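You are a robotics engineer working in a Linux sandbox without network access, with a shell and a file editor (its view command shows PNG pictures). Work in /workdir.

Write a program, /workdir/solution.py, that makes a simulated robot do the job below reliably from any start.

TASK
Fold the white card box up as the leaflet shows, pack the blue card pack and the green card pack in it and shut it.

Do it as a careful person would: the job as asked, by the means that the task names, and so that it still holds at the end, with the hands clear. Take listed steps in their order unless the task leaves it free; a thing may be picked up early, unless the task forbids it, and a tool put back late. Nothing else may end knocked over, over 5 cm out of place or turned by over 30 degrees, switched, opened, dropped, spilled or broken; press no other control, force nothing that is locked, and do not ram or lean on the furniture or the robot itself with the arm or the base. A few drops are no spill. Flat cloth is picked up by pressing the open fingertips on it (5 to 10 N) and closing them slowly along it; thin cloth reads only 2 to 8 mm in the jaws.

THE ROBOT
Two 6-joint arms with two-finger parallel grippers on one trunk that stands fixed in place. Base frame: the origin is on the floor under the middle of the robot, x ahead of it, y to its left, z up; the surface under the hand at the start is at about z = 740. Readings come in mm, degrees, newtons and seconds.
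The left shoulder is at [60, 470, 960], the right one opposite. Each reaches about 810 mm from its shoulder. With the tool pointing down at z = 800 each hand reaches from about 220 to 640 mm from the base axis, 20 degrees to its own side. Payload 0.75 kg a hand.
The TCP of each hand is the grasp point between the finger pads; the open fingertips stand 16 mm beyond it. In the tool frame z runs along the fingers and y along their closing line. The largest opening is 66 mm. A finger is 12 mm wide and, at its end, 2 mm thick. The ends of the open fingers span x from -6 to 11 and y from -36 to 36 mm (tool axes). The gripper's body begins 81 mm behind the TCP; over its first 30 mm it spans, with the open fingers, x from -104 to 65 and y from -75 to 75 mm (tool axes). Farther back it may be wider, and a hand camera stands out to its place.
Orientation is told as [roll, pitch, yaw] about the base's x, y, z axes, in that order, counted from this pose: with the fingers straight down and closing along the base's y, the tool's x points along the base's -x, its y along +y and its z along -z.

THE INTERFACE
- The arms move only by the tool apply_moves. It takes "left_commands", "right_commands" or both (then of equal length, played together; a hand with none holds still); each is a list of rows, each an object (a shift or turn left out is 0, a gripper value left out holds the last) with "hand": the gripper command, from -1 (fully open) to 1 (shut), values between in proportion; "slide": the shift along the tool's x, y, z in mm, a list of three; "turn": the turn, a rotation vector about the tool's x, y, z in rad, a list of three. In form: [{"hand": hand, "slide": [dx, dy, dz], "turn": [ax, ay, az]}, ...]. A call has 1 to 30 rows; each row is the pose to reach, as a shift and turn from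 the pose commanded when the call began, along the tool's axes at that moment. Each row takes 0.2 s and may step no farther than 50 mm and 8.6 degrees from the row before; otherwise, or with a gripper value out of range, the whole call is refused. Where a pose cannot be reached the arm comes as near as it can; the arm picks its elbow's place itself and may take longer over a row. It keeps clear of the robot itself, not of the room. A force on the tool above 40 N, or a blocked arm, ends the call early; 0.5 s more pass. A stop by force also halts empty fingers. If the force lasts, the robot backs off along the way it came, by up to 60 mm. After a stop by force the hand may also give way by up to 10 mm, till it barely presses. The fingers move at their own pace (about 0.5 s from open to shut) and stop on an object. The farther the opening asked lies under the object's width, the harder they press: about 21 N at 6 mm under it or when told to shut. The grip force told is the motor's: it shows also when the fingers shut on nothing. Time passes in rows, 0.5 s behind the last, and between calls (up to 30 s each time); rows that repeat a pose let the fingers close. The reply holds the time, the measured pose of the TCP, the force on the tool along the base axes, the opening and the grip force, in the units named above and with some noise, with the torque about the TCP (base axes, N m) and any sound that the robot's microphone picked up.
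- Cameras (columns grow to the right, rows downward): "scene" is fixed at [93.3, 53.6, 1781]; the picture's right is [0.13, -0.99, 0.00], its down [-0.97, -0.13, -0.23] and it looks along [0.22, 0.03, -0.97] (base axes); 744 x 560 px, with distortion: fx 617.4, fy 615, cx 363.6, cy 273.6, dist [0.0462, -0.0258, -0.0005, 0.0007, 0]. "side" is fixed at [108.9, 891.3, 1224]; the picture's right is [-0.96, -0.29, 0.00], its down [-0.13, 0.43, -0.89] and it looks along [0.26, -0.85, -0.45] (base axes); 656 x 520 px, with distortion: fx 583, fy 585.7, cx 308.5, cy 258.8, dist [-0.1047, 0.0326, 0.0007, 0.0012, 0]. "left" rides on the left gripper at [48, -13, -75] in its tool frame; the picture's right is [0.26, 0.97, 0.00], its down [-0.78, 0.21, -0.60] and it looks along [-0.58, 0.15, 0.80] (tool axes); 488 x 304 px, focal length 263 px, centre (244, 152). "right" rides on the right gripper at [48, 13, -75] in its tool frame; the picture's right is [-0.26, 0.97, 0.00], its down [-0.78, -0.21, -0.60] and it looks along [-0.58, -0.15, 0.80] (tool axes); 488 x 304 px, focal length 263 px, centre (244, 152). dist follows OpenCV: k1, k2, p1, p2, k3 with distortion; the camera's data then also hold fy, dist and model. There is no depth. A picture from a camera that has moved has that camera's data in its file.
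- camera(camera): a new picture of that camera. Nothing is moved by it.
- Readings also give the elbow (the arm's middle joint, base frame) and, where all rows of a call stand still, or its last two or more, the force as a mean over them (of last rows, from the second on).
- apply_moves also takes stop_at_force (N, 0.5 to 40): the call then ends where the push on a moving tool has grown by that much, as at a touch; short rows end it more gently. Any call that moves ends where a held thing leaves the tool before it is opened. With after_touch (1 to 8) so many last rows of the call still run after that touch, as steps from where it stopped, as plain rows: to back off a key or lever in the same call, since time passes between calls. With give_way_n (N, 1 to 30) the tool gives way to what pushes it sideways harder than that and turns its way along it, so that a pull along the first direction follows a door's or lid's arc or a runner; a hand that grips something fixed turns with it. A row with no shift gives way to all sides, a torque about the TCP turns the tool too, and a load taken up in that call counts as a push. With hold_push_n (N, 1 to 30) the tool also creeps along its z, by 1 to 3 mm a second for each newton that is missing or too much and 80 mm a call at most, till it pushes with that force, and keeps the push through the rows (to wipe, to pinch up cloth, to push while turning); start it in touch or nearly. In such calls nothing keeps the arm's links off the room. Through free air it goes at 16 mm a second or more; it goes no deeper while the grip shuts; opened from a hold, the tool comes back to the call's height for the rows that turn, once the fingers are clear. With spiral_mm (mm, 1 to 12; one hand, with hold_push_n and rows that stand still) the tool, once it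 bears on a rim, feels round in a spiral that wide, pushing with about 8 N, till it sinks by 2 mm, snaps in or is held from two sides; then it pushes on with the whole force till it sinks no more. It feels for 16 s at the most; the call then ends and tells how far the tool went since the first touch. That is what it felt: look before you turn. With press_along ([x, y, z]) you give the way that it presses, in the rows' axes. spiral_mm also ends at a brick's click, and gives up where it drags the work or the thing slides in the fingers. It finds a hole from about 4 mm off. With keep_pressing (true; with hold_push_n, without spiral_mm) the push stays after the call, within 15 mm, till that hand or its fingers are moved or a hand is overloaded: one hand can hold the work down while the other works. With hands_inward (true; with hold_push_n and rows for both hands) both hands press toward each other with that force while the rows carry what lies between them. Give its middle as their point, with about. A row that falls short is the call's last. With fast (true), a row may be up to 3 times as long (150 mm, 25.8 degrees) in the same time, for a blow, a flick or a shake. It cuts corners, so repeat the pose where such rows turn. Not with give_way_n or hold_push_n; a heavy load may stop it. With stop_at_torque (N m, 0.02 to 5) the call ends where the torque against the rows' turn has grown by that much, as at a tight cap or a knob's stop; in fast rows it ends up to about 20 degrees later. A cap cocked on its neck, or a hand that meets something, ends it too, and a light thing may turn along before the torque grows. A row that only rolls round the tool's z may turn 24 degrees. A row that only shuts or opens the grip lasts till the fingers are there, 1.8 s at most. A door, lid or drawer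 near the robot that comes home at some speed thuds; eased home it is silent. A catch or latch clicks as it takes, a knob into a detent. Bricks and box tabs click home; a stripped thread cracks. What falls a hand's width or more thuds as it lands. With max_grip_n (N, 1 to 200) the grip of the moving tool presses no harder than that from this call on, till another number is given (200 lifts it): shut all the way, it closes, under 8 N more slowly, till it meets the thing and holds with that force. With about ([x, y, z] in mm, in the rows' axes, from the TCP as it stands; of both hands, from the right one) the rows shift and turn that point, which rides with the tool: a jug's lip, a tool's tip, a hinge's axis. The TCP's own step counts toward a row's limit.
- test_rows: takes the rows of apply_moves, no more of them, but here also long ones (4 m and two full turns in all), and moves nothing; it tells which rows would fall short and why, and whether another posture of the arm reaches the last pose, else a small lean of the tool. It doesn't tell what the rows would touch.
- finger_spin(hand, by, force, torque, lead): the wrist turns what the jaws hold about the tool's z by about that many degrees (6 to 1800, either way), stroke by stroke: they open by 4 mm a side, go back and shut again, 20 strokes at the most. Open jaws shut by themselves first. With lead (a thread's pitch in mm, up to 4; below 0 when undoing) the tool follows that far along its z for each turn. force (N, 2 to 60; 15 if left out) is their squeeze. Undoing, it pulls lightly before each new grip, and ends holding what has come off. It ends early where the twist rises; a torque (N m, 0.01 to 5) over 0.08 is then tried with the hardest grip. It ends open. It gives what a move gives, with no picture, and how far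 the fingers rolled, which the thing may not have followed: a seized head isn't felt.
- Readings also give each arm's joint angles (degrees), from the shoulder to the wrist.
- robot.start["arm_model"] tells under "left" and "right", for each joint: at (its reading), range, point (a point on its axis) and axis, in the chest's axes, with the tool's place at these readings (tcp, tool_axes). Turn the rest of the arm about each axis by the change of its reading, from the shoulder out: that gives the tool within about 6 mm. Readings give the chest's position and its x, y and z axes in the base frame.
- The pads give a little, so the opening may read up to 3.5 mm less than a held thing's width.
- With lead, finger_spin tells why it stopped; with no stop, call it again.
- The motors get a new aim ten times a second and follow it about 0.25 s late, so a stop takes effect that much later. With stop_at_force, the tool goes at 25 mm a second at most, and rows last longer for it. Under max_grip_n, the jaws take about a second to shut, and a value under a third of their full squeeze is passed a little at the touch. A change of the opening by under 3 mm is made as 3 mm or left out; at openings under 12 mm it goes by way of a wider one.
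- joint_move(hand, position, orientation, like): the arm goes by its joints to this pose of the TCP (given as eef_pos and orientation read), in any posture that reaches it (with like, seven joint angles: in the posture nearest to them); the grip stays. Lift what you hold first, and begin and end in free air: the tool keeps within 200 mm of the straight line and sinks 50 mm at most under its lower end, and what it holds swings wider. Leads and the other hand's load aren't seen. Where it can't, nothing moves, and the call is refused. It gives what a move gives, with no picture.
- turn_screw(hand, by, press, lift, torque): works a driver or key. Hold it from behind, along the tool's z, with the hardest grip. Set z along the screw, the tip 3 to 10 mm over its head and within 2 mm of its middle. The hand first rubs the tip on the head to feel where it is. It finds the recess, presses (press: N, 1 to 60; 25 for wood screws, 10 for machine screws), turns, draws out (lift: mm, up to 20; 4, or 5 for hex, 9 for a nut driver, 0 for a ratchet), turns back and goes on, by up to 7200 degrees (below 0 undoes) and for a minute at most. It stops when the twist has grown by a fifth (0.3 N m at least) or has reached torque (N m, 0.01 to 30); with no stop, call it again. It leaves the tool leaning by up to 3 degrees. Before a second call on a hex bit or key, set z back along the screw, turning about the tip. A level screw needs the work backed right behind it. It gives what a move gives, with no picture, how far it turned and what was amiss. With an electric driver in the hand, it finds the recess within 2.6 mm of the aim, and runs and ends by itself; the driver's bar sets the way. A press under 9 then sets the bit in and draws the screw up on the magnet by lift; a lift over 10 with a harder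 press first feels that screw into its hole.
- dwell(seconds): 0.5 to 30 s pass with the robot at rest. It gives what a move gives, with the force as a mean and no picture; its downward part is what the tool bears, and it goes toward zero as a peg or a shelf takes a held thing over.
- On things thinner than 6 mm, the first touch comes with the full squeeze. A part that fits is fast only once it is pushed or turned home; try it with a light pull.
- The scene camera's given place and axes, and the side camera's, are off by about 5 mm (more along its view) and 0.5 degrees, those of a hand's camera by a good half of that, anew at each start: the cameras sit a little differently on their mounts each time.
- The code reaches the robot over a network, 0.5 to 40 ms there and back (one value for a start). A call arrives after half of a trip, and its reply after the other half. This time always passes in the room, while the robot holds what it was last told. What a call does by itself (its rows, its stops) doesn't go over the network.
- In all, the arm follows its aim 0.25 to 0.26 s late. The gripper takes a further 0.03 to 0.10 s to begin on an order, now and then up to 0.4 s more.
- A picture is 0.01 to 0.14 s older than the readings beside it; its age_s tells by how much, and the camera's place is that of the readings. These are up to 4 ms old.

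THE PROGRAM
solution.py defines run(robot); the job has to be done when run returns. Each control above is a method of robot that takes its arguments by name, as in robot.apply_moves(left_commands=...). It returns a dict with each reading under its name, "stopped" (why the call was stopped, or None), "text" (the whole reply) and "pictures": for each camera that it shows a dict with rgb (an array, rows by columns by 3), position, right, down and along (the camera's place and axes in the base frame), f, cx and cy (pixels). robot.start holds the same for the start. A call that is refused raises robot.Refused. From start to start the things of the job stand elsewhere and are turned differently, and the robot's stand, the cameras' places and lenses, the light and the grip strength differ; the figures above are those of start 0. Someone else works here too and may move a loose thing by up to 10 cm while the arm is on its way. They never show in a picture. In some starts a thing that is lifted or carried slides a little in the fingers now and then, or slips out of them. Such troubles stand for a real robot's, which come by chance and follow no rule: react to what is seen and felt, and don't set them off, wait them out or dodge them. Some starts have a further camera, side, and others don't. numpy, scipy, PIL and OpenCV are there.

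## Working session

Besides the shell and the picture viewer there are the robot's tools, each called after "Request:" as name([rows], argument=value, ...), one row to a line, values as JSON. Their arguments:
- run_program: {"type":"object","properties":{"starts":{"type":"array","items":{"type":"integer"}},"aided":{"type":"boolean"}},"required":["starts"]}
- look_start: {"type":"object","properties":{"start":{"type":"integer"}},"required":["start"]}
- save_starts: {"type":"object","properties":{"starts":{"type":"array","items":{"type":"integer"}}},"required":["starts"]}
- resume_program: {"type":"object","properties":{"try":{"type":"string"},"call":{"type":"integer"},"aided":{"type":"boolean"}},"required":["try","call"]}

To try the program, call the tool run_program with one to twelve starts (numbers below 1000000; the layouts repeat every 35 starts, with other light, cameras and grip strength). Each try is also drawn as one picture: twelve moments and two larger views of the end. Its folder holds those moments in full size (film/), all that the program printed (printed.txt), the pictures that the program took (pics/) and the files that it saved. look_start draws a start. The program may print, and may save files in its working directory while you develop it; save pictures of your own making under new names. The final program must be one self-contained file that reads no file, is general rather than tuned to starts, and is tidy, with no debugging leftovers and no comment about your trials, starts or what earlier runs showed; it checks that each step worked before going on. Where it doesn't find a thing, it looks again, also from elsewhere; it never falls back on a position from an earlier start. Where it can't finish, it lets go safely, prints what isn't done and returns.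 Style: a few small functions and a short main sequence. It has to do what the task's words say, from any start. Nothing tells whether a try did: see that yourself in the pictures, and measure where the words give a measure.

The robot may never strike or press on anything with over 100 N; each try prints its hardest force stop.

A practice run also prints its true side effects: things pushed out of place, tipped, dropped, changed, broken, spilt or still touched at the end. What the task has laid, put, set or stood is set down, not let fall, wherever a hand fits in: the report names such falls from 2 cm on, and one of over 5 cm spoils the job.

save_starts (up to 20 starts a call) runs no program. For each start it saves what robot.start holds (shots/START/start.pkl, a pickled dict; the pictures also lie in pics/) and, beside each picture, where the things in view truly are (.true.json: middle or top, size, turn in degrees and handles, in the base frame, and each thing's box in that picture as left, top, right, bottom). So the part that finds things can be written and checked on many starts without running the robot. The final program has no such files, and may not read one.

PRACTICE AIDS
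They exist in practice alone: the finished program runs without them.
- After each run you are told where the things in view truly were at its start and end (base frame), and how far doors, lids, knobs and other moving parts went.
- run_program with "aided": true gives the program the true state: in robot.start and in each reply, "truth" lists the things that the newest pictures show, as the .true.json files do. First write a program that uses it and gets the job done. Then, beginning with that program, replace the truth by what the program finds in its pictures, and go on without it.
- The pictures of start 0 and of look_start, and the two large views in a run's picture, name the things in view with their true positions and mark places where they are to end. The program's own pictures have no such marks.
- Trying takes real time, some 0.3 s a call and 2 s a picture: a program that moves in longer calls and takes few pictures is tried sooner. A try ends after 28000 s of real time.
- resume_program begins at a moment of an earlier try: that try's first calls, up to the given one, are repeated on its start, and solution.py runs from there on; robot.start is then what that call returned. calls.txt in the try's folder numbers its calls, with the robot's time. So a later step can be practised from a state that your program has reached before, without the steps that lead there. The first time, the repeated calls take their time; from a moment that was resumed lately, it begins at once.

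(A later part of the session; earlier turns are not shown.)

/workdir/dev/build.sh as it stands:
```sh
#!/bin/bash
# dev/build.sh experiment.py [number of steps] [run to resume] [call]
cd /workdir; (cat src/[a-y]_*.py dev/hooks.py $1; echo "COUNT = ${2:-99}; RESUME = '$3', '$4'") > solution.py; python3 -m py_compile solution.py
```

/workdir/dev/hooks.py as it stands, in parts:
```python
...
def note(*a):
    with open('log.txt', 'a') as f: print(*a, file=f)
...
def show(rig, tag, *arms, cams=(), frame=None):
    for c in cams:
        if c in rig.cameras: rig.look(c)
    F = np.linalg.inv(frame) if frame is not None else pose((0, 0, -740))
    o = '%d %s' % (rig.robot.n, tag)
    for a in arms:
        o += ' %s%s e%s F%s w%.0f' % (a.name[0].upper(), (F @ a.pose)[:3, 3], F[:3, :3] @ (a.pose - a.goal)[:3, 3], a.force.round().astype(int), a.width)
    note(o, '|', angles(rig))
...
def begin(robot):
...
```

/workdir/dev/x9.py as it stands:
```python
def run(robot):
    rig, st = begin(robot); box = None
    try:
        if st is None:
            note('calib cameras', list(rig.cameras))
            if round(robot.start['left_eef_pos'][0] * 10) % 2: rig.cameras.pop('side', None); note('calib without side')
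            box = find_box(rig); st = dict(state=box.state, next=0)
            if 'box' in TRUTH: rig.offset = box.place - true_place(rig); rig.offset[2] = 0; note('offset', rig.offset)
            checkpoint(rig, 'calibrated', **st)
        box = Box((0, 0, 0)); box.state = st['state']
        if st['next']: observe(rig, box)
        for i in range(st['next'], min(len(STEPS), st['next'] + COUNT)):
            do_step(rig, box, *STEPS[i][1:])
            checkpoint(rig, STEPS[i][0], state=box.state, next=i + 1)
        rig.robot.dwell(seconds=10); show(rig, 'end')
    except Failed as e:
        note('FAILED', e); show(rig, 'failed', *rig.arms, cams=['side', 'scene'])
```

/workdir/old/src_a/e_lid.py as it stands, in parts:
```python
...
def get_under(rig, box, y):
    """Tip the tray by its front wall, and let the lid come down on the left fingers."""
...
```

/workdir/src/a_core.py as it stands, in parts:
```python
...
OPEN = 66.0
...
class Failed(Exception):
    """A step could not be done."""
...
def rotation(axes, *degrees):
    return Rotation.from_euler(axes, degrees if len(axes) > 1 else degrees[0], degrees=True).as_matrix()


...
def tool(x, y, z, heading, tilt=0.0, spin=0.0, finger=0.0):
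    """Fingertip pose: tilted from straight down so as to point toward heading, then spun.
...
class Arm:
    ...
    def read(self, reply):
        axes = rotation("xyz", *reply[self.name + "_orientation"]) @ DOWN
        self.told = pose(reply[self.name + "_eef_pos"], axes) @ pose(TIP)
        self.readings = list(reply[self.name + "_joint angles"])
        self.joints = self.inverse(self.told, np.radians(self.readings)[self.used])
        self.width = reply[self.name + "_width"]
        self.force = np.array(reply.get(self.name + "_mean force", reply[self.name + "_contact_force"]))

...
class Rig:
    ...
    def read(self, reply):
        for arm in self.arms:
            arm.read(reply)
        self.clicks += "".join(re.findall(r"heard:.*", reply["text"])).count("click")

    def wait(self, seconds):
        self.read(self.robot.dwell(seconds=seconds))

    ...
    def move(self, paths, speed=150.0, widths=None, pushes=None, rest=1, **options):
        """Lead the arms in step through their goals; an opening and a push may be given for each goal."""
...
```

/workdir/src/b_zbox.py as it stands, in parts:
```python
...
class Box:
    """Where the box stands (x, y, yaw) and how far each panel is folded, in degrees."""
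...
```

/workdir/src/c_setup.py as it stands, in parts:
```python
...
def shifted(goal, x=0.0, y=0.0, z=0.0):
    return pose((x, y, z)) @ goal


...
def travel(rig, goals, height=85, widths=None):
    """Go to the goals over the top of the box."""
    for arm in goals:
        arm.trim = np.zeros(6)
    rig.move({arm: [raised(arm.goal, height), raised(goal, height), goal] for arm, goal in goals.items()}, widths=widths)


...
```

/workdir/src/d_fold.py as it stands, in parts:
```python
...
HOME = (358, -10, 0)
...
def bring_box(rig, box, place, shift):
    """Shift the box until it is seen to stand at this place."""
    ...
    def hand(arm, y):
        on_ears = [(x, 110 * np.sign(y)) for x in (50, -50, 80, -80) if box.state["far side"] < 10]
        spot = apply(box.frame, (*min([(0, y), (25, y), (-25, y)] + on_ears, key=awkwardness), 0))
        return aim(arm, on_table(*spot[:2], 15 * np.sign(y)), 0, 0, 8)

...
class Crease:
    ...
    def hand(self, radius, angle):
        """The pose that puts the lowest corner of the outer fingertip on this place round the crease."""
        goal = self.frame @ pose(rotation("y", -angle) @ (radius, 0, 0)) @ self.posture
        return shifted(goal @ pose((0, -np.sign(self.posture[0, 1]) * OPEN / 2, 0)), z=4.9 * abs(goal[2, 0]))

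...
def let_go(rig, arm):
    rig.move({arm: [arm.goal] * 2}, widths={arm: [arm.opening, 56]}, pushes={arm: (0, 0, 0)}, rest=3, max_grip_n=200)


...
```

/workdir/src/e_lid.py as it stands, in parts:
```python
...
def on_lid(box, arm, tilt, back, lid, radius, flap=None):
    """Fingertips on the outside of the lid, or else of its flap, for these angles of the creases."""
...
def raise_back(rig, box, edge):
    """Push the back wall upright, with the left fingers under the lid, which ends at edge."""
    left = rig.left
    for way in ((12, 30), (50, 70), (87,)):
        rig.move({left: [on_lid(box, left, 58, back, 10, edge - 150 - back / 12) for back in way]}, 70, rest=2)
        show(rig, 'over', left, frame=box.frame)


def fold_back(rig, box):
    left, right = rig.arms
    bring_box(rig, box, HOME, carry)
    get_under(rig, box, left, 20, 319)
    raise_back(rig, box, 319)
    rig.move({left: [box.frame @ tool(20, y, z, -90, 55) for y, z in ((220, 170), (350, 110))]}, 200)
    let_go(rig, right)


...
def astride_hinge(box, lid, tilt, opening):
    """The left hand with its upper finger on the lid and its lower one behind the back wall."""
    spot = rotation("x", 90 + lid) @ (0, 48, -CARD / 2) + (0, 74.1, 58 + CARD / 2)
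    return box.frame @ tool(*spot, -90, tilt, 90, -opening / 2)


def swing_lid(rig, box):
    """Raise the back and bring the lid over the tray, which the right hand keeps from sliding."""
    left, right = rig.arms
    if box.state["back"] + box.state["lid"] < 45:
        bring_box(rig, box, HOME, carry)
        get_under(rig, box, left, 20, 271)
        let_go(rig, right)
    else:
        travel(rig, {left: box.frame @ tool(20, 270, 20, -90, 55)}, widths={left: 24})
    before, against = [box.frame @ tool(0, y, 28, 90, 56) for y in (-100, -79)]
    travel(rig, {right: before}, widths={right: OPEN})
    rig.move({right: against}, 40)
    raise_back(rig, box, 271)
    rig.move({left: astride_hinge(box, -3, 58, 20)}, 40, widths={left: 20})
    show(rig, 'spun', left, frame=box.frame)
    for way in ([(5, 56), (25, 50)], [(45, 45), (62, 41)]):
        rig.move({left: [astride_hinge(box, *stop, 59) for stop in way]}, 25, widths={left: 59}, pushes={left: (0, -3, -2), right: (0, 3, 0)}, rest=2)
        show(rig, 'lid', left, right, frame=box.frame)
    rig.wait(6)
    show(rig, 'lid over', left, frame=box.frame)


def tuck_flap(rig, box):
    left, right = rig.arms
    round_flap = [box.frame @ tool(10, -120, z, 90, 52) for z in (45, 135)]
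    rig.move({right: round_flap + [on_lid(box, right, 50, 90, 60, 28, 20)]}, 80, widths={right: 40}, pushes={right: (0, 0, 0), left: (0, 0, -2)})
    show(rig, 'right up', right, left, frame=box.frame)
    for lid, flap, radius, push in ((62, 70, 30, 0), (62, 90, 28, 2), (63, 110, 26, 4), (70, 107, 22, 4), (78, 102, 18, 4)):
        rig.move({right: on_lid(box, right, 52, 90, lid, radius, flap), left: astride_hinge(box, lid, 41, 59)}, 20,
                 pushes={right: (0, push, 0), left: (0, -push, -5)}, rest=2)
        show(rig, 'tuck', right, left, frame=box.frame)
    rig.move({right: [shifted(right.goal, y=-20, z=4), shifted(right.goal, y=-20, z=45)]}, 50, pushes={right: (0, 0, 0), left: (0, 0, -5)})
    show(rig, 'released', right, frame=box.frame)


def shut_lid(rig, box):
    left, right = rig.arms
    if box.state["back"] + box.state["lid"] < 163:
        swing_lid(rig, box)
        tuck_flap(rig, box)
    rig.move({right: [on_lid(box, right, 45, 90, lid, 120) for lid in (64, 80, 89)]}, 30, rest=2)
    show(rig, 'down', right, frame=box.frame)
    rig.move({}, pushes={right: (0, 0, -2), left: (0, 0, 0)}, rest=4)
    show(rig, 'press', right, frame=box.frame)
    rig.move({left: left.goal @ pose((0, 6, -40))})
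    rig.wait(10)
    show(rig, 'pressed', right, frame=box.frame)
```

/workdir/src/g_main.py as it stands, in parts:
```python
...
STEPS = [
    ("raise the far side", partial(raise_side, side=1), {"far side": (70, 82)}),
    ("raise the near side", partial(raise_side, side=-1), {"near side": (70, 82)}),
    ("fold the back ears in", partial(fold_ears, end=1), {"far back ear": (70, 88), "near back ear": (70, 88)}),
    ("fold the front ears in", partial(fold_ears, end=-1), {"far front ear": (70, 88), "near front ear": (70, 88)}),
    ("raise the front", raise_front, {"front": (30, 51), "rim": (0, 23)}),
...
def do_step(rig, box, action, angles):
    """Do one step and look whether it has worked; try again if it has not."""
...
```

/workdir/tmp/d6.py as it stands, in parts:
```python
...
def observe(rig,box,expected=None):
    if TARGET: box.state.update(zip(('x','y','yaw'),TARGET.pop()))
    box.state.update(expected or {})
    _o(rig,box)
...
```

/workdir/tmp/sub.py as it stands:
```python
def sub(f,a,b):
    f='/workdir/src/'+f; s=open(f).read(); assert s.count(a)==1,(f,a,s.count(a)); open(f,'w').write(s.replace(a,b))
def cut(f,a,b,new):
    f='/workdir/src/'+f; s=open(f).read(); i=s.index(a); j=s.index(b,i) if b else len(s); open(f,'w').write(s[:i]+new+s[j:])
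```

```bash
cd /workdir && dev/log.sh '' 'tuck|down|pressed|end|released' | sed -E 's/ w[0-9]+//g'; python3 - <<'E'
exec(open('tmp/sub.py').read())
sub('e_lid.py','''    for lid, flap, radius, push in ((62, 70, 30, 0), (62, 90, 28, 2), (63, 110, 26, 4), (70, 107, 22, 4), (78, 102, 18, 4)):
        rig.move({right: on_lid(box, right, 52, 90, lid, radius, flap), left: astride_hinge(box, lid, 41, 59)}, 20,
                 pushes={right: (0, push, 0), left: (0, -push, -5)}, rest=2)
''','''    for lid, flap, radius, push, weight in ((61, 70, 34, 0, 2), (61, 90, 33, 2, 2), (61, 112, 31, 4, 2),
                                            (70, 107, 22, 4, 5), (78, 102, 18, 4, 5)):
        rig.move({right: on_lid(box, right, 52, 90, lid, radius, flap), left: astride_hinge(box, lid, 41, 59)}, 20,
                 pushes={right: (0, push, 0), left: (0, -push, -weight)}, rest=2)
''')
sub('e_lid.py','on_lid(box, right, 50, 90, 60, 28, 20)','on_lid(box, right, 50, 90, 60, 32, 20)')
E
dev/build.sh dev/x9.py 1 053_start47 411
```

```text
===== runs/054_start47
434 tuck R[ 20.3 -71.2 107.6] e[0.3 0.8 1.3] F[0 0 1] L[-0.4 54.3 61.8] e[-0.4 -0.4 -1.9] F[0 0 3] | box[363 -16 741] 0 t0 SF=90 eFF=90 eFB=92 eNB=94 F=90 rim=94 in=85 B=90 lid=63 wF=93 wN=90 flap=69
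435 tuck R[ 19.6 -64.5 101.9] e[-0.4 -0.9 1.1] F[-3 -3 2] L[-0.6 54.2 60.3] e[-0.6 -0.4 -3.5] F[-2 3 3] | lid=65 flap=77
436 tuck R[ 22.6 -55.8 100.7] e[ 2.6 -0.8 4.2] F[-2 -8 3] L[-0.6 54. 60.4] e[-0.6 -0.2 -2.6] F[-1 7 3] | B=87 lid=70 flap=96
437 tuck R[ 19.8 -58.5 87.1] e[-0.2 1.2 2.4] F[ 0 -3 2] L[ 0.4 52.2 57.5] e[ 0.4 0.4 -0.2] F[-3 8 9] | lid=72 flap=107
438 tuck R[ 17. -61. 72.] e[-3. 2.9 2. ] F[ 0 -3 1] L[ 1.1 50.8 52.8] e[1.1 1.1 1.5] F[-2 8 9] | B=90 lid=75 flap=113
439 released R[ 19.9 -83.7 113.7] e[-0.1 0.1 -1.3] F[-1 0 -2] | lid=79 flap=98
440 down R[ 19.9 -44.7 68.1] e[-0.1 1.1 1.7] F[0 1 2] | lid=90 flap=90
443 pressed R[ 18.3 -47. 64.3] e[-1.7 -1.2 -2.2] F[-1 0 2] | box[364 -18 741] 0 t0 B=88 lid=92 flap=88
448 end | 
checkpoints 447 least fit 1.0
```

Request:
resume_program(try="053_start47", call=411, aided=true)

```text
start 47: the program ran to its end; ended at 1162 s after 37 calls; force stops 0; side effects: none; picture: runs/055_start47/film.png
truly, at the start (base frame, mm): white card box middle [338.0, 7.0, 741.0], turned 16.0 degrees; blue card pack middle [333.0, -359.0, 748.0], turned -56.0 degrees; white card box inside top [338.0, 9.0, 743.0], turned 16.0 degrees; green card pack middle [340.0, 435.0, 748.0], turned -60.0 degrees; white card box wall top middle [376.0, -123.0, 741.0], turned to -0.0 degrees (shut 90.0, open 0.0); white card box front wall middle [367.0, -92.0, 741.0], turned to -0.0 degrees (shut 90.0, open 0.0); white card box inner wall middle [385.0, -154.0, 741.0], turned to -0.0 degrees (shut 90.0, open 0.0); white card box left front ear middle [256.0, -122.0, 741.0], turned to -0.0 degrees (shut 90.0, open 0.0); white card box right lid wing middle [380.0, 233.0, 741.0], turned to 0.0 degrees (shut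 90.0, open 0.0); white card box lid middle [281.0, 200.0, 741.0], turned to -0.0 degrees (shut 90.0, open 0.0); white card box right back ear middle [421.0, 136.0, 741.0], turned to 0.0 degrees (shut 90.0, open 0.0); white card box left side middle [227.0, -26.0, 741.0], turned to -0.0 degrees (shut 90.0, open 0.0); white card box lid flap middle [255.0, 290.0, 741.0], turned to 0.0 degrees (shut 90.0, open 0.0); white card box back wall middle [309.0, 106.0, 741.0], turned to -0.0 degrees (shut 90.0, open 0.0); white card box right front ear middle [477.0, -56.0, 741.0], turned to -0.0 degrees (shut 90.0, open 0.0); white card box right side middle [449.0, 40.0, 741.0], turned to -0.0 degrees (shut 90.0, open 0.0)
truly, at the end (base frame, mm): white card box middle [368.0, -19.0, 741.0], turned 0.0 degrees; corner carton middle [710.0, -455.0, 762.0], turned -94.0 degrees; wax tin middle [710.0, -350.0, 767.0], turned -79.0 degrees; white card box wall top middle [367.0, -90.0, 799.0], turned to 93.9 degrees (shut 90.0, open 0.0); white card box front wall middle [367.0, -94.0, 771.0], turned to 89.5 degrees (shut 90.0, open 0.0); white card box inner wall middle [367.0, -87.0, 770.0], turned to 85.4 degrees (shut 90.0, open 0.0); white card box lid flap middle [367.0, -82.0, 774.0], turned to 87.3 degrees (shut 90.0, open 0.0); chalk tub middle [790.0, 530.0, 777.0], turned -96.0 degrees; staple carton middle [710.0, -240.0, 762.0], turned -103.0 degrees; leaflet middle [676.0, 200.0, 873.0], turned -74.0 degrees
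truly, parts that move: white card box wall top turns from 90 (shut) to 0 (open) degrees: -0 at the start, -0 to 93.9 on the way, 93.9 at the end; white card box front wall turns from 90 (shut) to 0 (open) degrees: -0 at the start, -0 to 89.6 on the way, 89.5 at the end; white card box inner wall turns from 90 (shut) to 0 (open) degrees: -0 at the start, -0 to 85.4 on the way, 85.4 at the end; white card box left front ear turns from 90 (shut) to 0 (open) degrees: -0 at the start, -0 to -0 on the way, -0 at the end; white card box right lid wing turns from 90 (shut) to 0 (open) degrees: 0 at the start, 0 to 93 on the way, 93 at the end; white card box lid turns from 90 (shut) to 0 (open) degrees: -0 at the start, -0.8 to 92.2 on the way, 92.2 at the end; white card box right back ear turns from 90 (shut) to 0 (open) degrees: 0 at the start, 0 to 92.3 on the way, 92.2 at the end; white card box left side turns from 90 (shut) to 0 (open) degrees: -0 at the start, -0 to 89.7 on the way, 89.7 at the end
```

```bash
cd /workdir && dev/log.sh '' 'tuck|down|pressed|end|released|RETRY' | sed -E 's/ w[0-9]+//g'
```

```text
===== runs/055_start47
434 tuck R[ 19.8 -73.3 107.9] e[-0.2 0.9 1.7] F[1 0 1] L[-0.1 53.8 63.7] e[-0.1 -1.2 -0.7] F[0 0 1] | box[367 -15 741] 0 t0 SF=90 SN=90 eFB=92 eNB=94 F=90 rim=94 in=85 B=90 lid=61 wF=93 wN=90 flap=69
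435 tuck R[ 19.2 -65.3 101.3] e[-0.8 -0. 2.5] F[-2 -3 2] L[ 0.2 53.2 64.1] e[ 0.2 -1.8 -0.3] F[1 1 1] | flap=82
436 tuck R[ 19.9 -52.5 97.5] e[-0.1 0.8 1.7] F[-2 -6 2] L[ 0.4 52.8 64.3] e[ 0.4 -2.2 -0.1] F[2 2 1] | flap=114
437 tuck R[ 18.3 -56.7 87.2] e[-1.7 3. 2.5] F[ 1 -2 1] L[ 0.9 51.5 59.2] e[ 0.9 -0.3 1.5] F[-3 8 9] | lid=67
438 tuck R[ 16.7 -60.8 71.4] e[-3.3 3.1 1.4] F[ 1 -3 1] L[ 1.7 50.9 52.6] e[1.7 1.2 1.3] F[-3 8 9] | lid=74
439 released R[ 20.7 -83.6 114.2] e[ 0.7 0.3 -0.8] F[ 0 0 -3] | box[367 -17 741] 0 t0 lid=80 flap=96
440 down R[ 19.8 -44.2 67.9] e[-0.2 1.6 1.5] F[0 0 2] | eNB=92 B=88 lid=91 flap=89
443 pressed R[ 18.3 -47.4 63.7] e[-1.7 -1.6 -2.8] F[-1 0 1] | box[368 -19 741] 0 t0
448 end | flap=87
checkpoints 447 least fit 1.0
```

```bash
cd /workdir && python3 - <<'E'
exec(open('tmp/sub.py').read())
cut('e_lid.py','def swing_lid','def tuck_flap','''def block_front(rig, box):
    """Set the right fingers before the front wall, so that the box cannot slide away from the left hand."""
    before, against = [box.frame @ tool(0, y, 28, 90, 56) for y in (-100, -79)]
    travel(rig, {rig.right: before}, widths={rig.right: OPEN})
    rig.move({rig.right: against}, 40)


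def swing_flat_lid(rig, box):
    """Raise the back by the lid, then crease the lid over the tray."""
    left, right = rig.arms
    bring_box(rig, box, HOME, carry)
    get_under(rig, box, left, 20, 271)
    let_go(rig, right)
    block_front(rig, box)
    raise_back(rig, box, 271)
    rig.move({left: astride_hinge(box, -3, 58, 20)}, 40, widths={left: 20})
    show(rig, 'spun', left, frame=box.frame)
    rig.move({left: [astride_hinge(box, *stop, 59) for stop in ((5, 56), (25, 50), (45, 45))]}, 25, widths={left: 59},
             pushes={left: (0, -3, -2), right: (0, 3, 0)}, rest=2)
    show(rig, 'lid', left, right, frame=box.frame)


def swing_creased_lid(rig, box):
    """Raise the back by itself: a push on a creased lid would jam its wings on the ears."""
    left, right = rig.arms
    way = [box.frame @ tool(*rotation("x", back) @ (0, 44, -3) + (0, 74.1, 0), -90, 50, 90) for back in (35, 55, 75, 90)]
    block_front(rig, box)
    travel(rig, {left: shifted(way[0], y=150)}, widths={left: 0})
    rig.move({left: way[0]}, 60)
    show(rig, 'behind', left, frame=box.frame)
    rig.move({left: way}, 25, pushes={left: (0, -3, 0), right: (0, 3, 0)}, rest=2)
    show(rig, 'back up', left, frame=box.frame)
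    rig.move({left: astride_hinge(box, 50, 44, 59)}, 20, widths={left: 59}, rest=2)
    show(rig, 'lid', left, right, frame=box.frame)


''')
sub('e_lid.py','''    left, right = rig.arms
    round_flap =''','''    left, right = rig.arms
    rig.move({left: astride_hinge(box, 62, 41, 59)}, 25, pushes={left: (0, -3, -2)}, rest=2)
    rig.wait(6)
    show(rig, 'lid over', left, frame=box.frame)
    round_flap =''')
sub('e_lid.py','''    if box.state["back"] + box.state["lid"] < 163:
        swing_lid(rig, box)
''','''    angle = box.state["back"] + box.state["lid"]
    if angle < 163:
        (swing_flat_lid if angle < 45 else swing_creased_lid)(rig, box)
''')
E
cat > dev/x10.py <<'E'
def run(robot):
    rig, st = begin(robot); left, right = rig.arms
    box = Box((0, 0, 0)); box.state = st['state']; observe(rig, box)
    global tuck_flap
    good = tuck_flap; count = [0]
    def bad(rig, box):
        count[0] += 1
        if count[0] > 2: return good(rig, box)
        rig.move({left: astride_hinge(box, 62, 41, 59)}, 25, pushes={left: (0, -3, -2)}, rest=2); rig.wait(6)
        rig.move({right: [box.frame @ tool(10, -120, z, 90, 52) for z in (45, 135)]}, 80, widths={right: 40}, pushes={right: (0, 0, 0), left: (0, 0, -2)})
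        rig.move({left: astride_hinge(box, 78, 41, 59)}, 25, pushes={left: (0, 0, -5)}, rest=2)
    tuck_flap = bad
    try:
        do_step(rig, box, *STEPS[-1][1:])
        rig.robot.dwell(seconds=10); show(rig, 'end', cams=['side', 'scene'])
    except Failed as e:
        note('FAILED', e); show(rig, 'failed', *rig.arms, cams=['side', 'scene'])
E
dev/build.sh dev/x10.py 1 053_start47 411
```

```text
(no output)
```

Request:
resume_program(try="053_start47", call=411, aided=true)

```text
start 47: the program ran to its end; ended at 1331 s after 93 calls; force stops 0; side effects: none; picture: runs/056_start47/film.png
truly, at the start (base frame, mm): white card box middle [338.0, 7.0, 741.0], turned 16.0 degrees; blue card pack middle [333.0, -359.0, 748.0], turned -56.0 degrees; white card box inside top [338.0, 9.0, 743.0], turned 16.0 degrees; green card pack middle [340.0, 435.0, 748.0], turned -60.0 degrees; white card box wall top middle [376.0, -123.0, 741.0], turned to -0.0 degrees (shut 90.0, open 0.0); white card box front wall middle [367.0, -92.0, 741.0], turned to -0.0 degrees (shut 90.0, open 0.0); white card box inner wall middle [385.0, -154.0, 741.0], turned to -0.0 degrees (shut 90.0, open 0.0); white card box left front ear middle [256.0, -122.0, 741.0], turned to -0.0 degrees (shut 90.0, open 0.0); white card box right lid wing middle [380.0, 233.0, 741.0], turned to 0.0 degrees (shut 90.0, open 0.0); white card box lid middle [281.0, 200.0, 741.0], turned to -0.0 degrees (shut 90.0, open 0.0); white card box right back ear middle [421.0, 136.0, 741.0], turned to 0.0 degrees (shut 90.0, open 0.0); white card box left side middle [227.0, -26.0, 741.0], turned to -0.0 degrees (shut 90.0, open 0.0); white card box lid flap middle [255.0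, 290.0, 741.0], turned to 0.0 degrees (shut 90.0, open 0.0); white card box back wall middle [309.0, 106.0, 741.0], turned to -0.0 degrees (shut 90.0, open 0.0); white card box right front ear middle [477.0, -56.0, 741.0], turned to -0.0 degrees (shut 90.0, open 0.0); white card box right side middle [449.0, 40.0, 741.0], turned to -0.0 degrees (shut 90.0, open 0.0)
truly, at the end (base frame, mm): white card box middle [382.0, -171.0, 741.0], turned 3.0 degrees; blue card pack middle [420.0, -190.0, 751.0], turned 93.0 degrees; white card box inside top [381.0, -169.0, 743.0], turned 3.0 degrees; green card pack middle [348.0, -194.0, 751.0], turned -87.0 degrees; white card box wall top middle [386.0, -242.0, 799.0], turned to 93.0 degrees (shut 90.0, open 0.0); white card box front wall middle [386.0, -245.0, 771.0], turned to 89.5 degrees (shut 90.0, open 0.0); white card box inner wall middle [385.0, -238.0, 771.0], turned to 86.3 degrees (shut 90.0, open 0.0); white card box left side middle [295.0, -176.0, 771.0], turned to 89.9 degrees (shut 90.0, open 0.0); white card box right side middle [468.0, -166.0, 771.0], turned to 89.6 degrees (shut 90.0, open 0.0); corner carton middle [710.0, -455.0, 762.0], turned -94.0 degrees; white card box lid flap middle [377.0, -98.0, 939.0], turned to 36.6 degrees (shut 90.0, open 0.0); wax tin middle [710.0, -350.0, 767.0], turned -79.0 degrees; white card box left lid wing middle [295.0, -96.0, 853.0], turned to 89.4 degrees (shut 90.0, open 0.0); white card box right lid wing middle [458.0, -87.0, 853.0], turned to 92.1 degrees (shut 90.0, open 0.0); white card box lid middle [376.0, -69.0, 853.0], turned to 50.2 degrees (shut 90.0, open 0.0); white card box left back ear middle [321.0, -103.0, 771.0], turned to 89.2 degrees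 (shut 90.0, open 0.0)
truly, parts that move: white card box wall top turns from 90 (shut) to 0 (open) degrees: -0 at the start, -0 to 93.9 on the way, 93 at the end; white card box front wall turns from 90 (shut) to 0 (open) degrees: -0 at the start, -0 to 90.4 on the way, 89.5 at the end; white card box inner wall turns from 90 (shut) to 0 (open) degrees: -0 at the start, -0 to 86.3 on the way, 86.3 at the end; white card box left front ear turns from 90 (shut) to 0 (open) degrees: -0 at the start, -0 to -0 on the way, -0 at the end; white card box right lid wing turns from 90 (shut) to 0 (open) degrees: 0 at the start, 0 to 93 on the way, 92.1 at the end; white card box lid turns from 90 (shut) to 0 (open) degrees: -0 at the start, -0.7 to 86.9 on the way, 50.2 at the end; white card box right back ear turns from 90 (shut) to 0 (open) degrees: 0 at the start, 0 to 102.1 on the way, 89.1 at the end; white card box left side turns from 90 (shut) to 0 (open) degrees: -0 at the start, -0 to 90 on the way, 89.9 at the end
```

```bash
cd /workdir && dev/log.sh '' '.' 428 600 | sed -E 's/ w[0-9]+//g' | head -60
```

```text
===== runs/056_start47
428 over L[ 20.8 70.6 171.3] e[ 0.8 2.4 -1.5] F[-2 3 1] | box[362 -15 741] 0 t0 SF=90 SN=90 eFB=92 eNB=94 F=90 rim=94 in=85 B=88 lid=7 wF=93 wN=90 flap=69
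429 spun L[-0.1 84.7 98.9] e[-0.1 1.4 0.2] F[0 0 1] | B=86 lid=5
430 lid L[ 0.9 62.1 75.2] e[0.9 0.1 1.8] F[-1 5 2] R[ -1.6 -77.6 27.9] e[-1.6 1.4 -0.1] F[-2 -3 1] | B=90 lid=42
435 down R[ 21.7 -42.5 72.8] e[1.7 3.3 6.3] F[0 1 6] | lid=86 flap=35
436 press R[ 21.7 -42.9 71.3] e[1.7 2.9 4.9] F[0 1 7] | box[362 -17 741] 0 t0 flap=29
438 pressed R[ 21.2 -43.3 70.1] e[1.2 2.5 3.7] F[1 1 6] | flap=23
441 [354.1 -19.3 0.5] err[ 0.5 -6. 0.5] eNB:75 B:49 lid:46/51 flap:54
RETRY None ['back', 'lid']
445 behind L[ 0.5 113.6 23.5] e[0.5 1.7 0.7] F[-1 1 1] | eFB=89 eNB=89 B=49 lid=51 flap=45
446 back up L[ 0.9 76.6 45.6] e[ 0.9 -0.5 1.6] F[-1 5 1] | box[362 -22 741] 0 t0 B=90
447 lid L[15.8 70.8 74.6] e[15.8 11.4 3.9] F[ 1 10 1] R[ 7.3 -87.8 24.9] e[ 7.3 -8.8 -3.1] F[ -1 -10 -2] | box[373 -28 767] -1 t20 eFB=93 eNB=93
452 down R[ 20.6 -46.9 67.6] e[ 0.6 -1.1 1.2] F[ 1 -1 1] | box[364 -64 741] 2 t0 B=86 lid=44 flap=127
453 press R[ 20.3 -48.1 64.7] e[ 0.3 -2.3 -1.8] F[ 1 -1 2] | box[364 -66 741] 2 t0 flap=123
455 pressed R[ 20.5 -48.1 64.7] e[ 0.5 -2.3 -1.7] F[1 0 1] | B=54 lid=49 flap=73
458 [354.3 -69.7 1.5] err[-0.3 -7.4 -0.5] flap:79
RETRY None ['back', 'lid']
462 behind L[ 0.3 110.6 22.9] e[ 0.3 -1.2 0.1] F[-2 2 2] | B=51
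463 back up L[ 0.1 76.3 44.8] e[ 0.1 -0.8 0.8] F[-2 6 2] | box[363 -73 741] 2 t0 B=90
464 lid L[18.6 68.3 76.1] e[18.6 8.9 5.4] F[ 0 10 2] R[ 9.5 -89.2 24.8] e[ 9.5 -10.2 -3.2] F[ 0 -10 -2] | box[377 -79 769] 0 t22 eFB=96 eNB=96
466 lid over L[25.3 70.9 63.2] e[25.3 16.3 -0.6] F[-1 16 6] | box[380 -83 766] -1 t19 eFB=99 eNB=99
467 right up R[ 20. -78.7 136.2] e[ 0. -2.3 -0.6] F[-2 -2 2] L[ 0.9 55.2 62. ] e[ 0.9 0.6 -1.7] F[-2 3 2] | box[ 366 -107 741] 3 t0 eFB=92 eNB=94 B=78 lid=54 flap=82
468 tuck R[ 19.2 -74.4 106.1] e[-0.8 -0.1 -0.1] F[0 0 1] L[ 0.9 55.5 61.6] e[ 0.9 0.5 -2.8] F[0 0 0] | flap=73
469 tuck R[ 18.5 -64.5 99.9] e[-1.5 0.7 1. ] F[-3 -4 1] L[ 1. 55.2 62. ] e[ 1. 0.1 -2.5] F[0 3 4] | lid=52 flap=84
470 tuck R[ 18.1 -52.4 97.1] e[-1.9 0.9 1.3] F[-2 -4 1] L[ 0.9 54.3 63.3] e[ 0.9 -0.7 -1.1] F[-1 4 5] | B=81 lid=46 flap=101
471 tuck R[ 16.9 -55.6 85. ] e[-3.1 4.1 0.3] F[ 1 -1 0] L[ 0.9 47.6 62.3] e[ 0.9 -4.1 4.6] F[-2 6 9] | box[ 366 -109 741] 3 t0 B=84 flap=107
472 tuck R[ 17.4 -60.6 71.1] e[-2.6 3.3 1. ] F[ 2 -1 0] L[ 0.9 43.6 59.8] e[ 0.9 -6.1 8.5] F[-2 6 11] | B=86 lid=51 flap=111
473 released R[ 19.4 -88.2 110.5] e[-0. -4.4 -4.6] F[-1 -3 -4] | B=88 lid=46 flap=60
474 down R[ 19.1 -45.2 67.3] e[-0.9 0.6 0.9] F[1 1 2] | box[ 372 -134 741] 2 t0 B=72 flap=70
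475 press R[ 18.3 -47. 62.9] e[-1.7 -1.2 -3.5] F[0 0 1] | lid=50
477 pressed R[ 18.3 -47.1 62.9] e[-1.7 -1.3 -3.5] F[0 0 1] | B=51
480 [ 364.2 -130.5 1.8] err[ 0.6 -0.2 -0.2] eFB:90 eNB:90
RETRY None ['back', 'lid']
484 behind L[ 1.3 111.4 23.4] e[ 1.3 -0.4 0.6] F[-2 3 2] | 
485 back up L[-0.5 77.9 44. ] e[-0.5 0.8 -0. ] F[-2 6 2] | box[ 372 -132 741] 2 t0 B=90
486 lid L[22. 69. 78.] e[22. 9.5 7.3] F[0 9 2] R[ 6.8 -87.8 25.1] e[ 6.8 -8.8 -2.9] F[ -2 -11 -2] | box[ 389 -138 771] -1 t23 eFB=95
488 lid over L[26.9 72. 63.8] e[26.9 17.4 0. ] F[-2 16 6] | box[ 392 -143 766] -1 t19 eFB=101 eNB=101
489 right up R[ 20.3 -78.5 135.3] e[ 0.3 -2.1 -1.6] F[-3 -2 0] L[ 2. 55.5 62.5] e[ 2. 0.9 -1.2] F[-3 7 6] | box[ 379 -169 741] 3 t0 eFB=92 eNB=94 B=79 flap=79
490 tuck R[ 20.9 -74.3 107.5] e[ 0.9 -0.1 1.3] F[1 0 1] L[ 1.7 56.1 62.1] e[ 1.7 1.1 -2.3] F[1 0 0] | B=76 lid=54 flap=73
491 tuck R[ 18. -62.1 100.2] e[-2. 3.1 1.3] F[-3 -1 1] L[ 1. 55.3 62.5] e[ 1. 0.3 -2. ] F[2 0 0] | 
492 tuck R[ 18.3 -50.6 97.5] e[-1.7 2.8 1.6] F[-2 -3 1] L[ 1.2 54.1 64. ] e[ 1.2 -0.9 -0.5] F[0 4 5] | B=79 lid=47 flap=89
493 tuck R[ 17.4 -55. 86.1] e[-2.6 4.8 1.4] F[ 1 -2 0] L[ 1.3 48.2 63. ] e[ 1.3 -3.5 5.3] F[-2 7 9] | box[ 379 -171 741] 3 t0 B=82 flap=94
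494 tuck R[ 17.6 -59.3 69.7] e[-2.4 4.6 -0.3] F[ 1 -2 0] L[ 1.6 44.6 60.7] e[ 1.6 -5.1 9.4] F[-2 6 12] | B=84 lid=51 flap=100
495 released R[ 21.3 -87.9 113.5] e[ 1.9 -4.1 -1.6] F[ 0 0 -2] | eNB=91 lid=54 flap=33
496 down R[ 27.4 -55.3 67.4] e[ 7.4 -9.5 0.9] F[-1 -7 4] | box[ 382 -171 741] 4 t0 eFB=89 eNB=89 B=82 lid=57 flap=27
497 press R[ 23.8 -51.1 64.8] e[ 3.8 -5.3 -1.6] F[ 2 -4 2] | flap=36
499 pressed R[ 21.4 -48.4 64.5] e[ 1.4 -2.7 -1.9] F[1 0 1] | flap=39
502 [ 373.4 -167.5 3.2] err[-0.2 -0.2 0.2] flap:40/37
RETRY None ['back', 'lid']
FAILED not folded far enough: back, lid
504 failed L[379.4 519.8 189. ] e[-0.6 -0.2 -1. ] F[ 1 0 -1] R[ 380.8 -469.4 192.1] e[0.8 0.6 2.1] F[-1 -1 -3] | lid=50 flap=37
checkpoints least fit 0.84
```

```bash
cd /workdir && ls runs/056_start47/ runs/056_start47/pics | head -60 | tr '\n' ' '; cat dev/mont.py; sed -n 34,40p runs/056_start47/calls.txt | cut -c1-200
```

```text
runs/056_start47/: calls.txt film film.png log.txt pics printed.txt solution.py trace.pkl views.pkl  runs/056_start47/pics: 469_scene.json 469_scene.png 470_side.json 470_side.png 495_scene.json 495_scene.png 496_side.json 496_side.png 512_scene.json 512_scene.png 513_side.json 513_side.png 535_scene.json 535_scene.png 536_side.json 536_side.png 558_scene.json 558_scene.png 559_side.json 559_side.png 560_side.json 560_side.png 561_scene.json 561_scene.png import sys, cv2, numpy as np
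def mont(files, out, cols=3, scale=1.0, crop=None):
    ims=[]
    for f in files:
        im=cv2.imread(f)
        if im is None: continue
        if crop: im=im[crop[1]:crop[3],crop[0]:crop[2]]
        im=cv2.resize(im,None,fx=scale,fy=scale,interpolation=cv2.INTER_AREA if scale<1 else cv2.INTER_CUBIC)
        cv2.putText(im,'/'.join(f.split('/')[-3:]).replace('/pics',''),(3,14),0,0.45,(0,255,255),1)
        ims.append(im)
    h=max(i.shape[0] for i in ims); w=max(i.shape[1] for i in ims)
    rows=(len(ims)+cols-1)//cols
    M=np.zeros((rows*h,cols*w,3),np.uint8)
    for k,i in enumerate(ims):
        M[(k//cols)*h:(k//cols)*h+i.shape[0],(k%cols)*w:(k%cols)*w+i.shape[1]]=i
    cv2.imwrite(out,M)
if __name__=='__main__':
    mont(sys.argv[4:],sys.argv[1],int(sys.argv[2]),float(sys.argv[3]))
34 61.9 s camera
35 80.4 s dwell
36 83.4 s apply_moves
37 85.1 s apply_moves
38 87.7 s apply_moves
39 90.5 s apply_moves
40 90.5 s camera
```

```bash
cd /workdir && python3 - <<'E'
exec(open('tmp/sub.py').read())
sub('e_lid.py','''    rig.move({left: way}, 25, pushes={left: (0, -3, 0), right: (0, 3, 0)}, rest=2)''','''    rig.move({left: way + [shifted(way[-1], z=20)]}, 25, pushes={left: (0, -2, 0), right: (0, 2, 0)}, rest=2)''')
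E
dev/build.sh dev/x10.py 1 053_start47 411
```

```text
(no output)
```

Request:
resume_program(try="053_start47", call=411, aided=true)

```text
start 47: the program ran to its end; ended at 1275 s after 72 calls; force stops 0; side effects: none; picture: runs/057_start47/film.png
truly, at the start (base frame, mm): white card box middle [338.0, 7.0, 741.0], turned 16.0 degrees; blue card pack middle [333.0, -359.0, 748.0], turned -56.0 degrees; white card box inside top [338.0, 9.0, 743.0], turned 16.0 degrees; green card pack middle [340.0, 435.0, 748.0], turned -60.0 degrees; white card box wall top middle [376.0, -123.0, 741.0], turned to -0.0 degrees (shut 90.0, open 0.0); white card box front wall middle [367.0, -92.0, 741.0], turned to -0.0 degrees (shut 90.0, open 0.0); white card box inner wall middle [385.0, -154.0, 741.0], turned to -0.0 degrees (shut 90.0, open 0.0); white card box left front ear middle [256.0, -122.0, 741.0], turned to -0.0 degrees (shut 90.0, open 0.0); white card box right lid wing middle [380.0, 233.0, 741.0], turned to 0.0 degrees (shut 90.0, open 0.0); white card box lid middle [281.0, 200.0, 741.0], turned to -0.0 degrees (shut 90.0, open 0.0); white card box right back ear middle [421.0, 136.0, 741.0], turned to 0.0 degrees (shut 90.0, open 0.0); white card box left side middle [227.0, -26.0, 741.0], turned to -0.0 degrees (shut 90.0, open 0.0); white card box lid flap middle [255.0, 290.0, 741.0], turned to 0.0 degrees (shut 90.0, open 0.0); white card box back wall middle [309.0, 106.0, 741.0], turned to -0.0 degrees (shut 90.0, open 0.0); white card box right front ear middle [477.0, -56.0, 741.0], turned to -0.0 degrees (shut 90.0, open 0.0); white card box right side middle [449.0, 40.0, 741.0], turned to -0.0 degrees (shut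 90.0, open 0.0)
truly, at the end (base frame, mm): white card box middle [364.0, -25.0, 741.0], turned 0.0 degrees; corner carton middle [710.0, -455.0, 762.0], turned -94.0 degrees; wax tin middle [710.0, -350.0, 767.0], turned -79.0 degrees; white card box wall top middle [364.0, -96.0, 799.0], turned to 93.9 degrees (shut 90.0, open 0.0); white card box front wall middle [363.0, -100.0, 771.0], turned to 89.5 degrees (shut 90.0, open 0.0); white card box inner wall middle [364.0, -92.0, 770.0], turned to 85.4 degrees (shut 90.0, open 0.0); white card box lid flap middle [364.0, -88.0, 774.0], turned to 87.4 degrees (shut 90.0, open 0.0); chalk tub middle [790.0, 530.0, 777.0], turned -96.0 degrees; staple carton middle [710.0, -240.0, 762.0], turned -103.0 degrees; leaflet middle [676.0, 200.0, 873.0], turned -74.0 degrees
truly, parts that move: white card box wall top turns from 90 (shut) to 0 (open) degrees: -0 at the start, -0 to 93.9 on the way, 93.9 at the end; white card box front wall turns from 90 (shut) to 0 (open) degrees: -0 at the start, -0 to 89.6 on the way, 89.5 at the end; white card box inner wall turns from 90 (shut) to 0 (open) degrees: -0 at the start, -0 to 85.4 on the way, 85.4 at the end; white card box left front ear turns from 90 (shut) to 0 (open) degrees: -0 at the start, -0 to -0 on the way, -0 at the end; white card box right lid wing turns from 90 (shut) to 0 (open) degrees: 0 at the start, 0 to 93 on the way, 91.8 at the end; white card box lid turns from 90 (shut) to 0 (open) degrees: -0 at the start, -0.7 to 91.9 on the way, 91.9 at the end; white card box right back ear turns from 90 (shut) to 0 (open) degrees: 0 at the start, 0 to 92.4 on the way, 89.5 at the end; white card box left side turns from 90 (shut) to 0 (open) degrees: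 -0 at the start, -0 to 89.7 on the way, 89.7 at the end
```

```bash
cd /workdir && dev/log.sh '' '.' 438 600 | sed -E 's/ w[0-9]+//g' | head -50
```

```text
===== runs/057_start47
438 pressed R[ 21.3 -43.4 70.2] e[1.3 2.4 3.7] F[1 1 6] | box[362 -17 741] 0 t0 SF=90 SN=90 eFB=92 eNB=94 F=90 rim=94 in=85 B=90 lid=87 wF=93 wN=90 flap=22
441 [353.1 -15.5 -0. ] err[-0.5 -2.2 -0. ] B:51 lid:46/51 flap:50
RETRY None ['back', 'lid']
445 behind L[ 0.9 113.5 23.3] e[0.9 1.7 0.5] F[0 2 2] | eFB=89 eNB=89 B=49 lid=51 flap=44
446 back up L[-1.1 75.2 64.1] e[-1.1 -1.9 0.1] F[ 2 -1 -2] | box[362 -19 741] 0 t0 B=86
447 lid L[-0.9 59.4 71. ] e[-0.9 -0.1 0.2] F[ 0 1 -3] R[ -1.6 -77.6 28.9] e[-1.6 1.4 0.9] F[-1 -3 2] | B=84 lid=59
452 down R[ 20.7 -42.7 71.1] e[0.7 3.1 4.6] F[0 0 6] | B=90 lid=87 flap=27
453 press R[ 20.2 -43. 70.1] e[0.2 2.8 3.7] F[0 0 7] | flap=22
455 pressed R[ 20.1 -43.1 69.8] e[0.1 2.7 3.3] F[0 0 6] | flap=20
458 [353.5 -18. -0.6] err[-0.1 -1.7 -0.6]
RETRY None ['back', 'lid']
462 behind L[ -1.8 110.3 25.4] e[-1.8 -1.5 2.6] F[-1 2 2] | B=49 lid=51 flap=42
463 back up L[-0.7 76.6 63.4] e[-0.7 -0.5 -0.6] F[ 2 -1 -2] | B=87
464 lid L[-0.8 58.8 70.3] e[-0.8 -0.6 -0.4] F[ 1 1 -2] R[ -3.4 -76.4 28.7] e[-3.4 2.6 0.7] F[-2 -2 1] | lid=58
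466 lid over L[-0.3 53.8 63.7] e[-0.3 -0.8 -0. ] F[-2 4 2] | box[363 -21 741] -1 t0 B=90 lid=62
467 right up R[ 19.6 -75.7 137.9] e[-0.4 0.7 1. ] F[-3 -2 0] L[ 0.1 53.6 61.6] e[ 0.1 -1. -2.1] F[-2 2 2] | lid=65
468 tuck R[ 19.9 -74.4 106.1] e[-0.1 -0.2 -0.2] F[ 0 -1 1] L[ 0.6 54.3 61.5] e[ 0.6 -0.8 -3. ] F[1 0 0] | lid=69 flap=47
469 tuck R[ 19.1 -64.5 99.5] e[-0.9 0.7 0.6] F[-2 -4 2] L[ 0.3 55.1 60.4] e[ 0.3 0. -4.1] F[1 2 0] | B=86 lid=71 flap=67
470 tuck R[ 22.4 -54.9 98.3] e[ 2.4 -1.5 2.4] F[-2 -8 4] L[ 0.4 56. 60.1] e[ 0.4 1. -4.4] F[ 1 4 -1] | flap=92
471 tuck R[ 19. -58.5 85.1] e[-1. 1.2 0.4] F[ 1 -4 2] L[ 1.6 54.5 56.3] e[ 1.6 2.8 -1.4] F[-2 8 7] | lid=75 flap=99
472 tuck R[ 20.2 -63. 70.4] e[0.2 0.8 0.3] F[ 0 -5 2] L[ 2.3 53.5 49.3] e[ 2.3 3.8 -2. ] F[-2 9 8] | lid=83 flap=94
473 released R[ 19.9 -85.2 114.5] e[-0.3 -1.3 -0.5] F[ 1 0 -2] | box[364 -25 741] 0 t0 lid=85
474 down R[ 20. -44.4 69.5] e[0. 1.4 3. ] F[0 0 2] | B=88 lid=90 flap=89
475 press R[ 18.7 -46. 66.2] e[-1.3 -0.2 -0.2] F[1 1 2] | lid=92
477 pressed R[ 18.6 -46.4 65.7] e[-1.4 -0.6 -0.7] F[1 1 2] | 
480 [355.4 -25. 0.6] err[-0.2 -3.7 0.6] B:83 lid:87 wN:95 flap:80/87
483 end | flap=87
checkpoints least fit 0.86
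```

```bash
cd /workdir && python3 - <<'E'
exec(open('tmp/sub.py').read())
sub('e_lid.py','''        show(rig, 'tuck', right, left, frame=box.frame)
''','''        show(rig, 'tuck', right, left, frame=box.frame)
        if (right.pose - right.goal)[2, 3] > 8:
            raise Failed("the flap has come down on the front wall")
''')
E
dev/log.sh 053_start44 '.' 100 166 | grep -v "head pan" | sed -E 's/ w[0-9]+//g' | head -40
```

```text
===== runs/053_start44
103 held R[-64.3 0.4 33.1] e[ 2.6 0.4 -0.9] F[-6 -5 7] | box[348 -12 741] 25 t0 SF=81 SN=141 eNF=-14 eNB=-14
108 [351.4 -14.8 24.1] err[-0. 1.7 -0.9] SN:86
115 [361.3 -15. 5.3] err[-1.1 1.4 -0.7]
121 [358.6 -11. 1.5] err[-0.8 1.5 -0.5]
126 ear L[82.5 30.6 19.1] e[12.6 3.1 6.1] F[-3 4 1] | box[357 -8 741] 2 t0 SF=72 SN=84 eFB=170
133 ear L[-79.5 23.1 13.7] e[-15.9 -7.4 0.7] F[0 3 3] | SN=70 eFB=87 eNB=172
140 [358.8 -11. 1.5] err[-1.6 0.5 -0.5] SF:72 eFB:84
RETRY None ['near back ear']
145 ear L[-79.7 24.8 13.1] e[-16.1 -5.7 0.1] F[-2 4 2] | SN=65
152 [358.8 -11. 1.5] err[-1.6 0.5 -0.5]
RETRY None ['near back ear']
157 ear L[-78.8 23.7 12.8] e[-15.2 -6.8 -0.2] F[-1 4 1] | box[358 -6 741] 2 t0
164 [360.3 -9.9 1.3] err[-1.1 0.6 -0.7] eNB:96
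checkpoints 35 75 109 165 185 206 230 250 265 276 307 337 355 377 392 423 least fit 0.92
```

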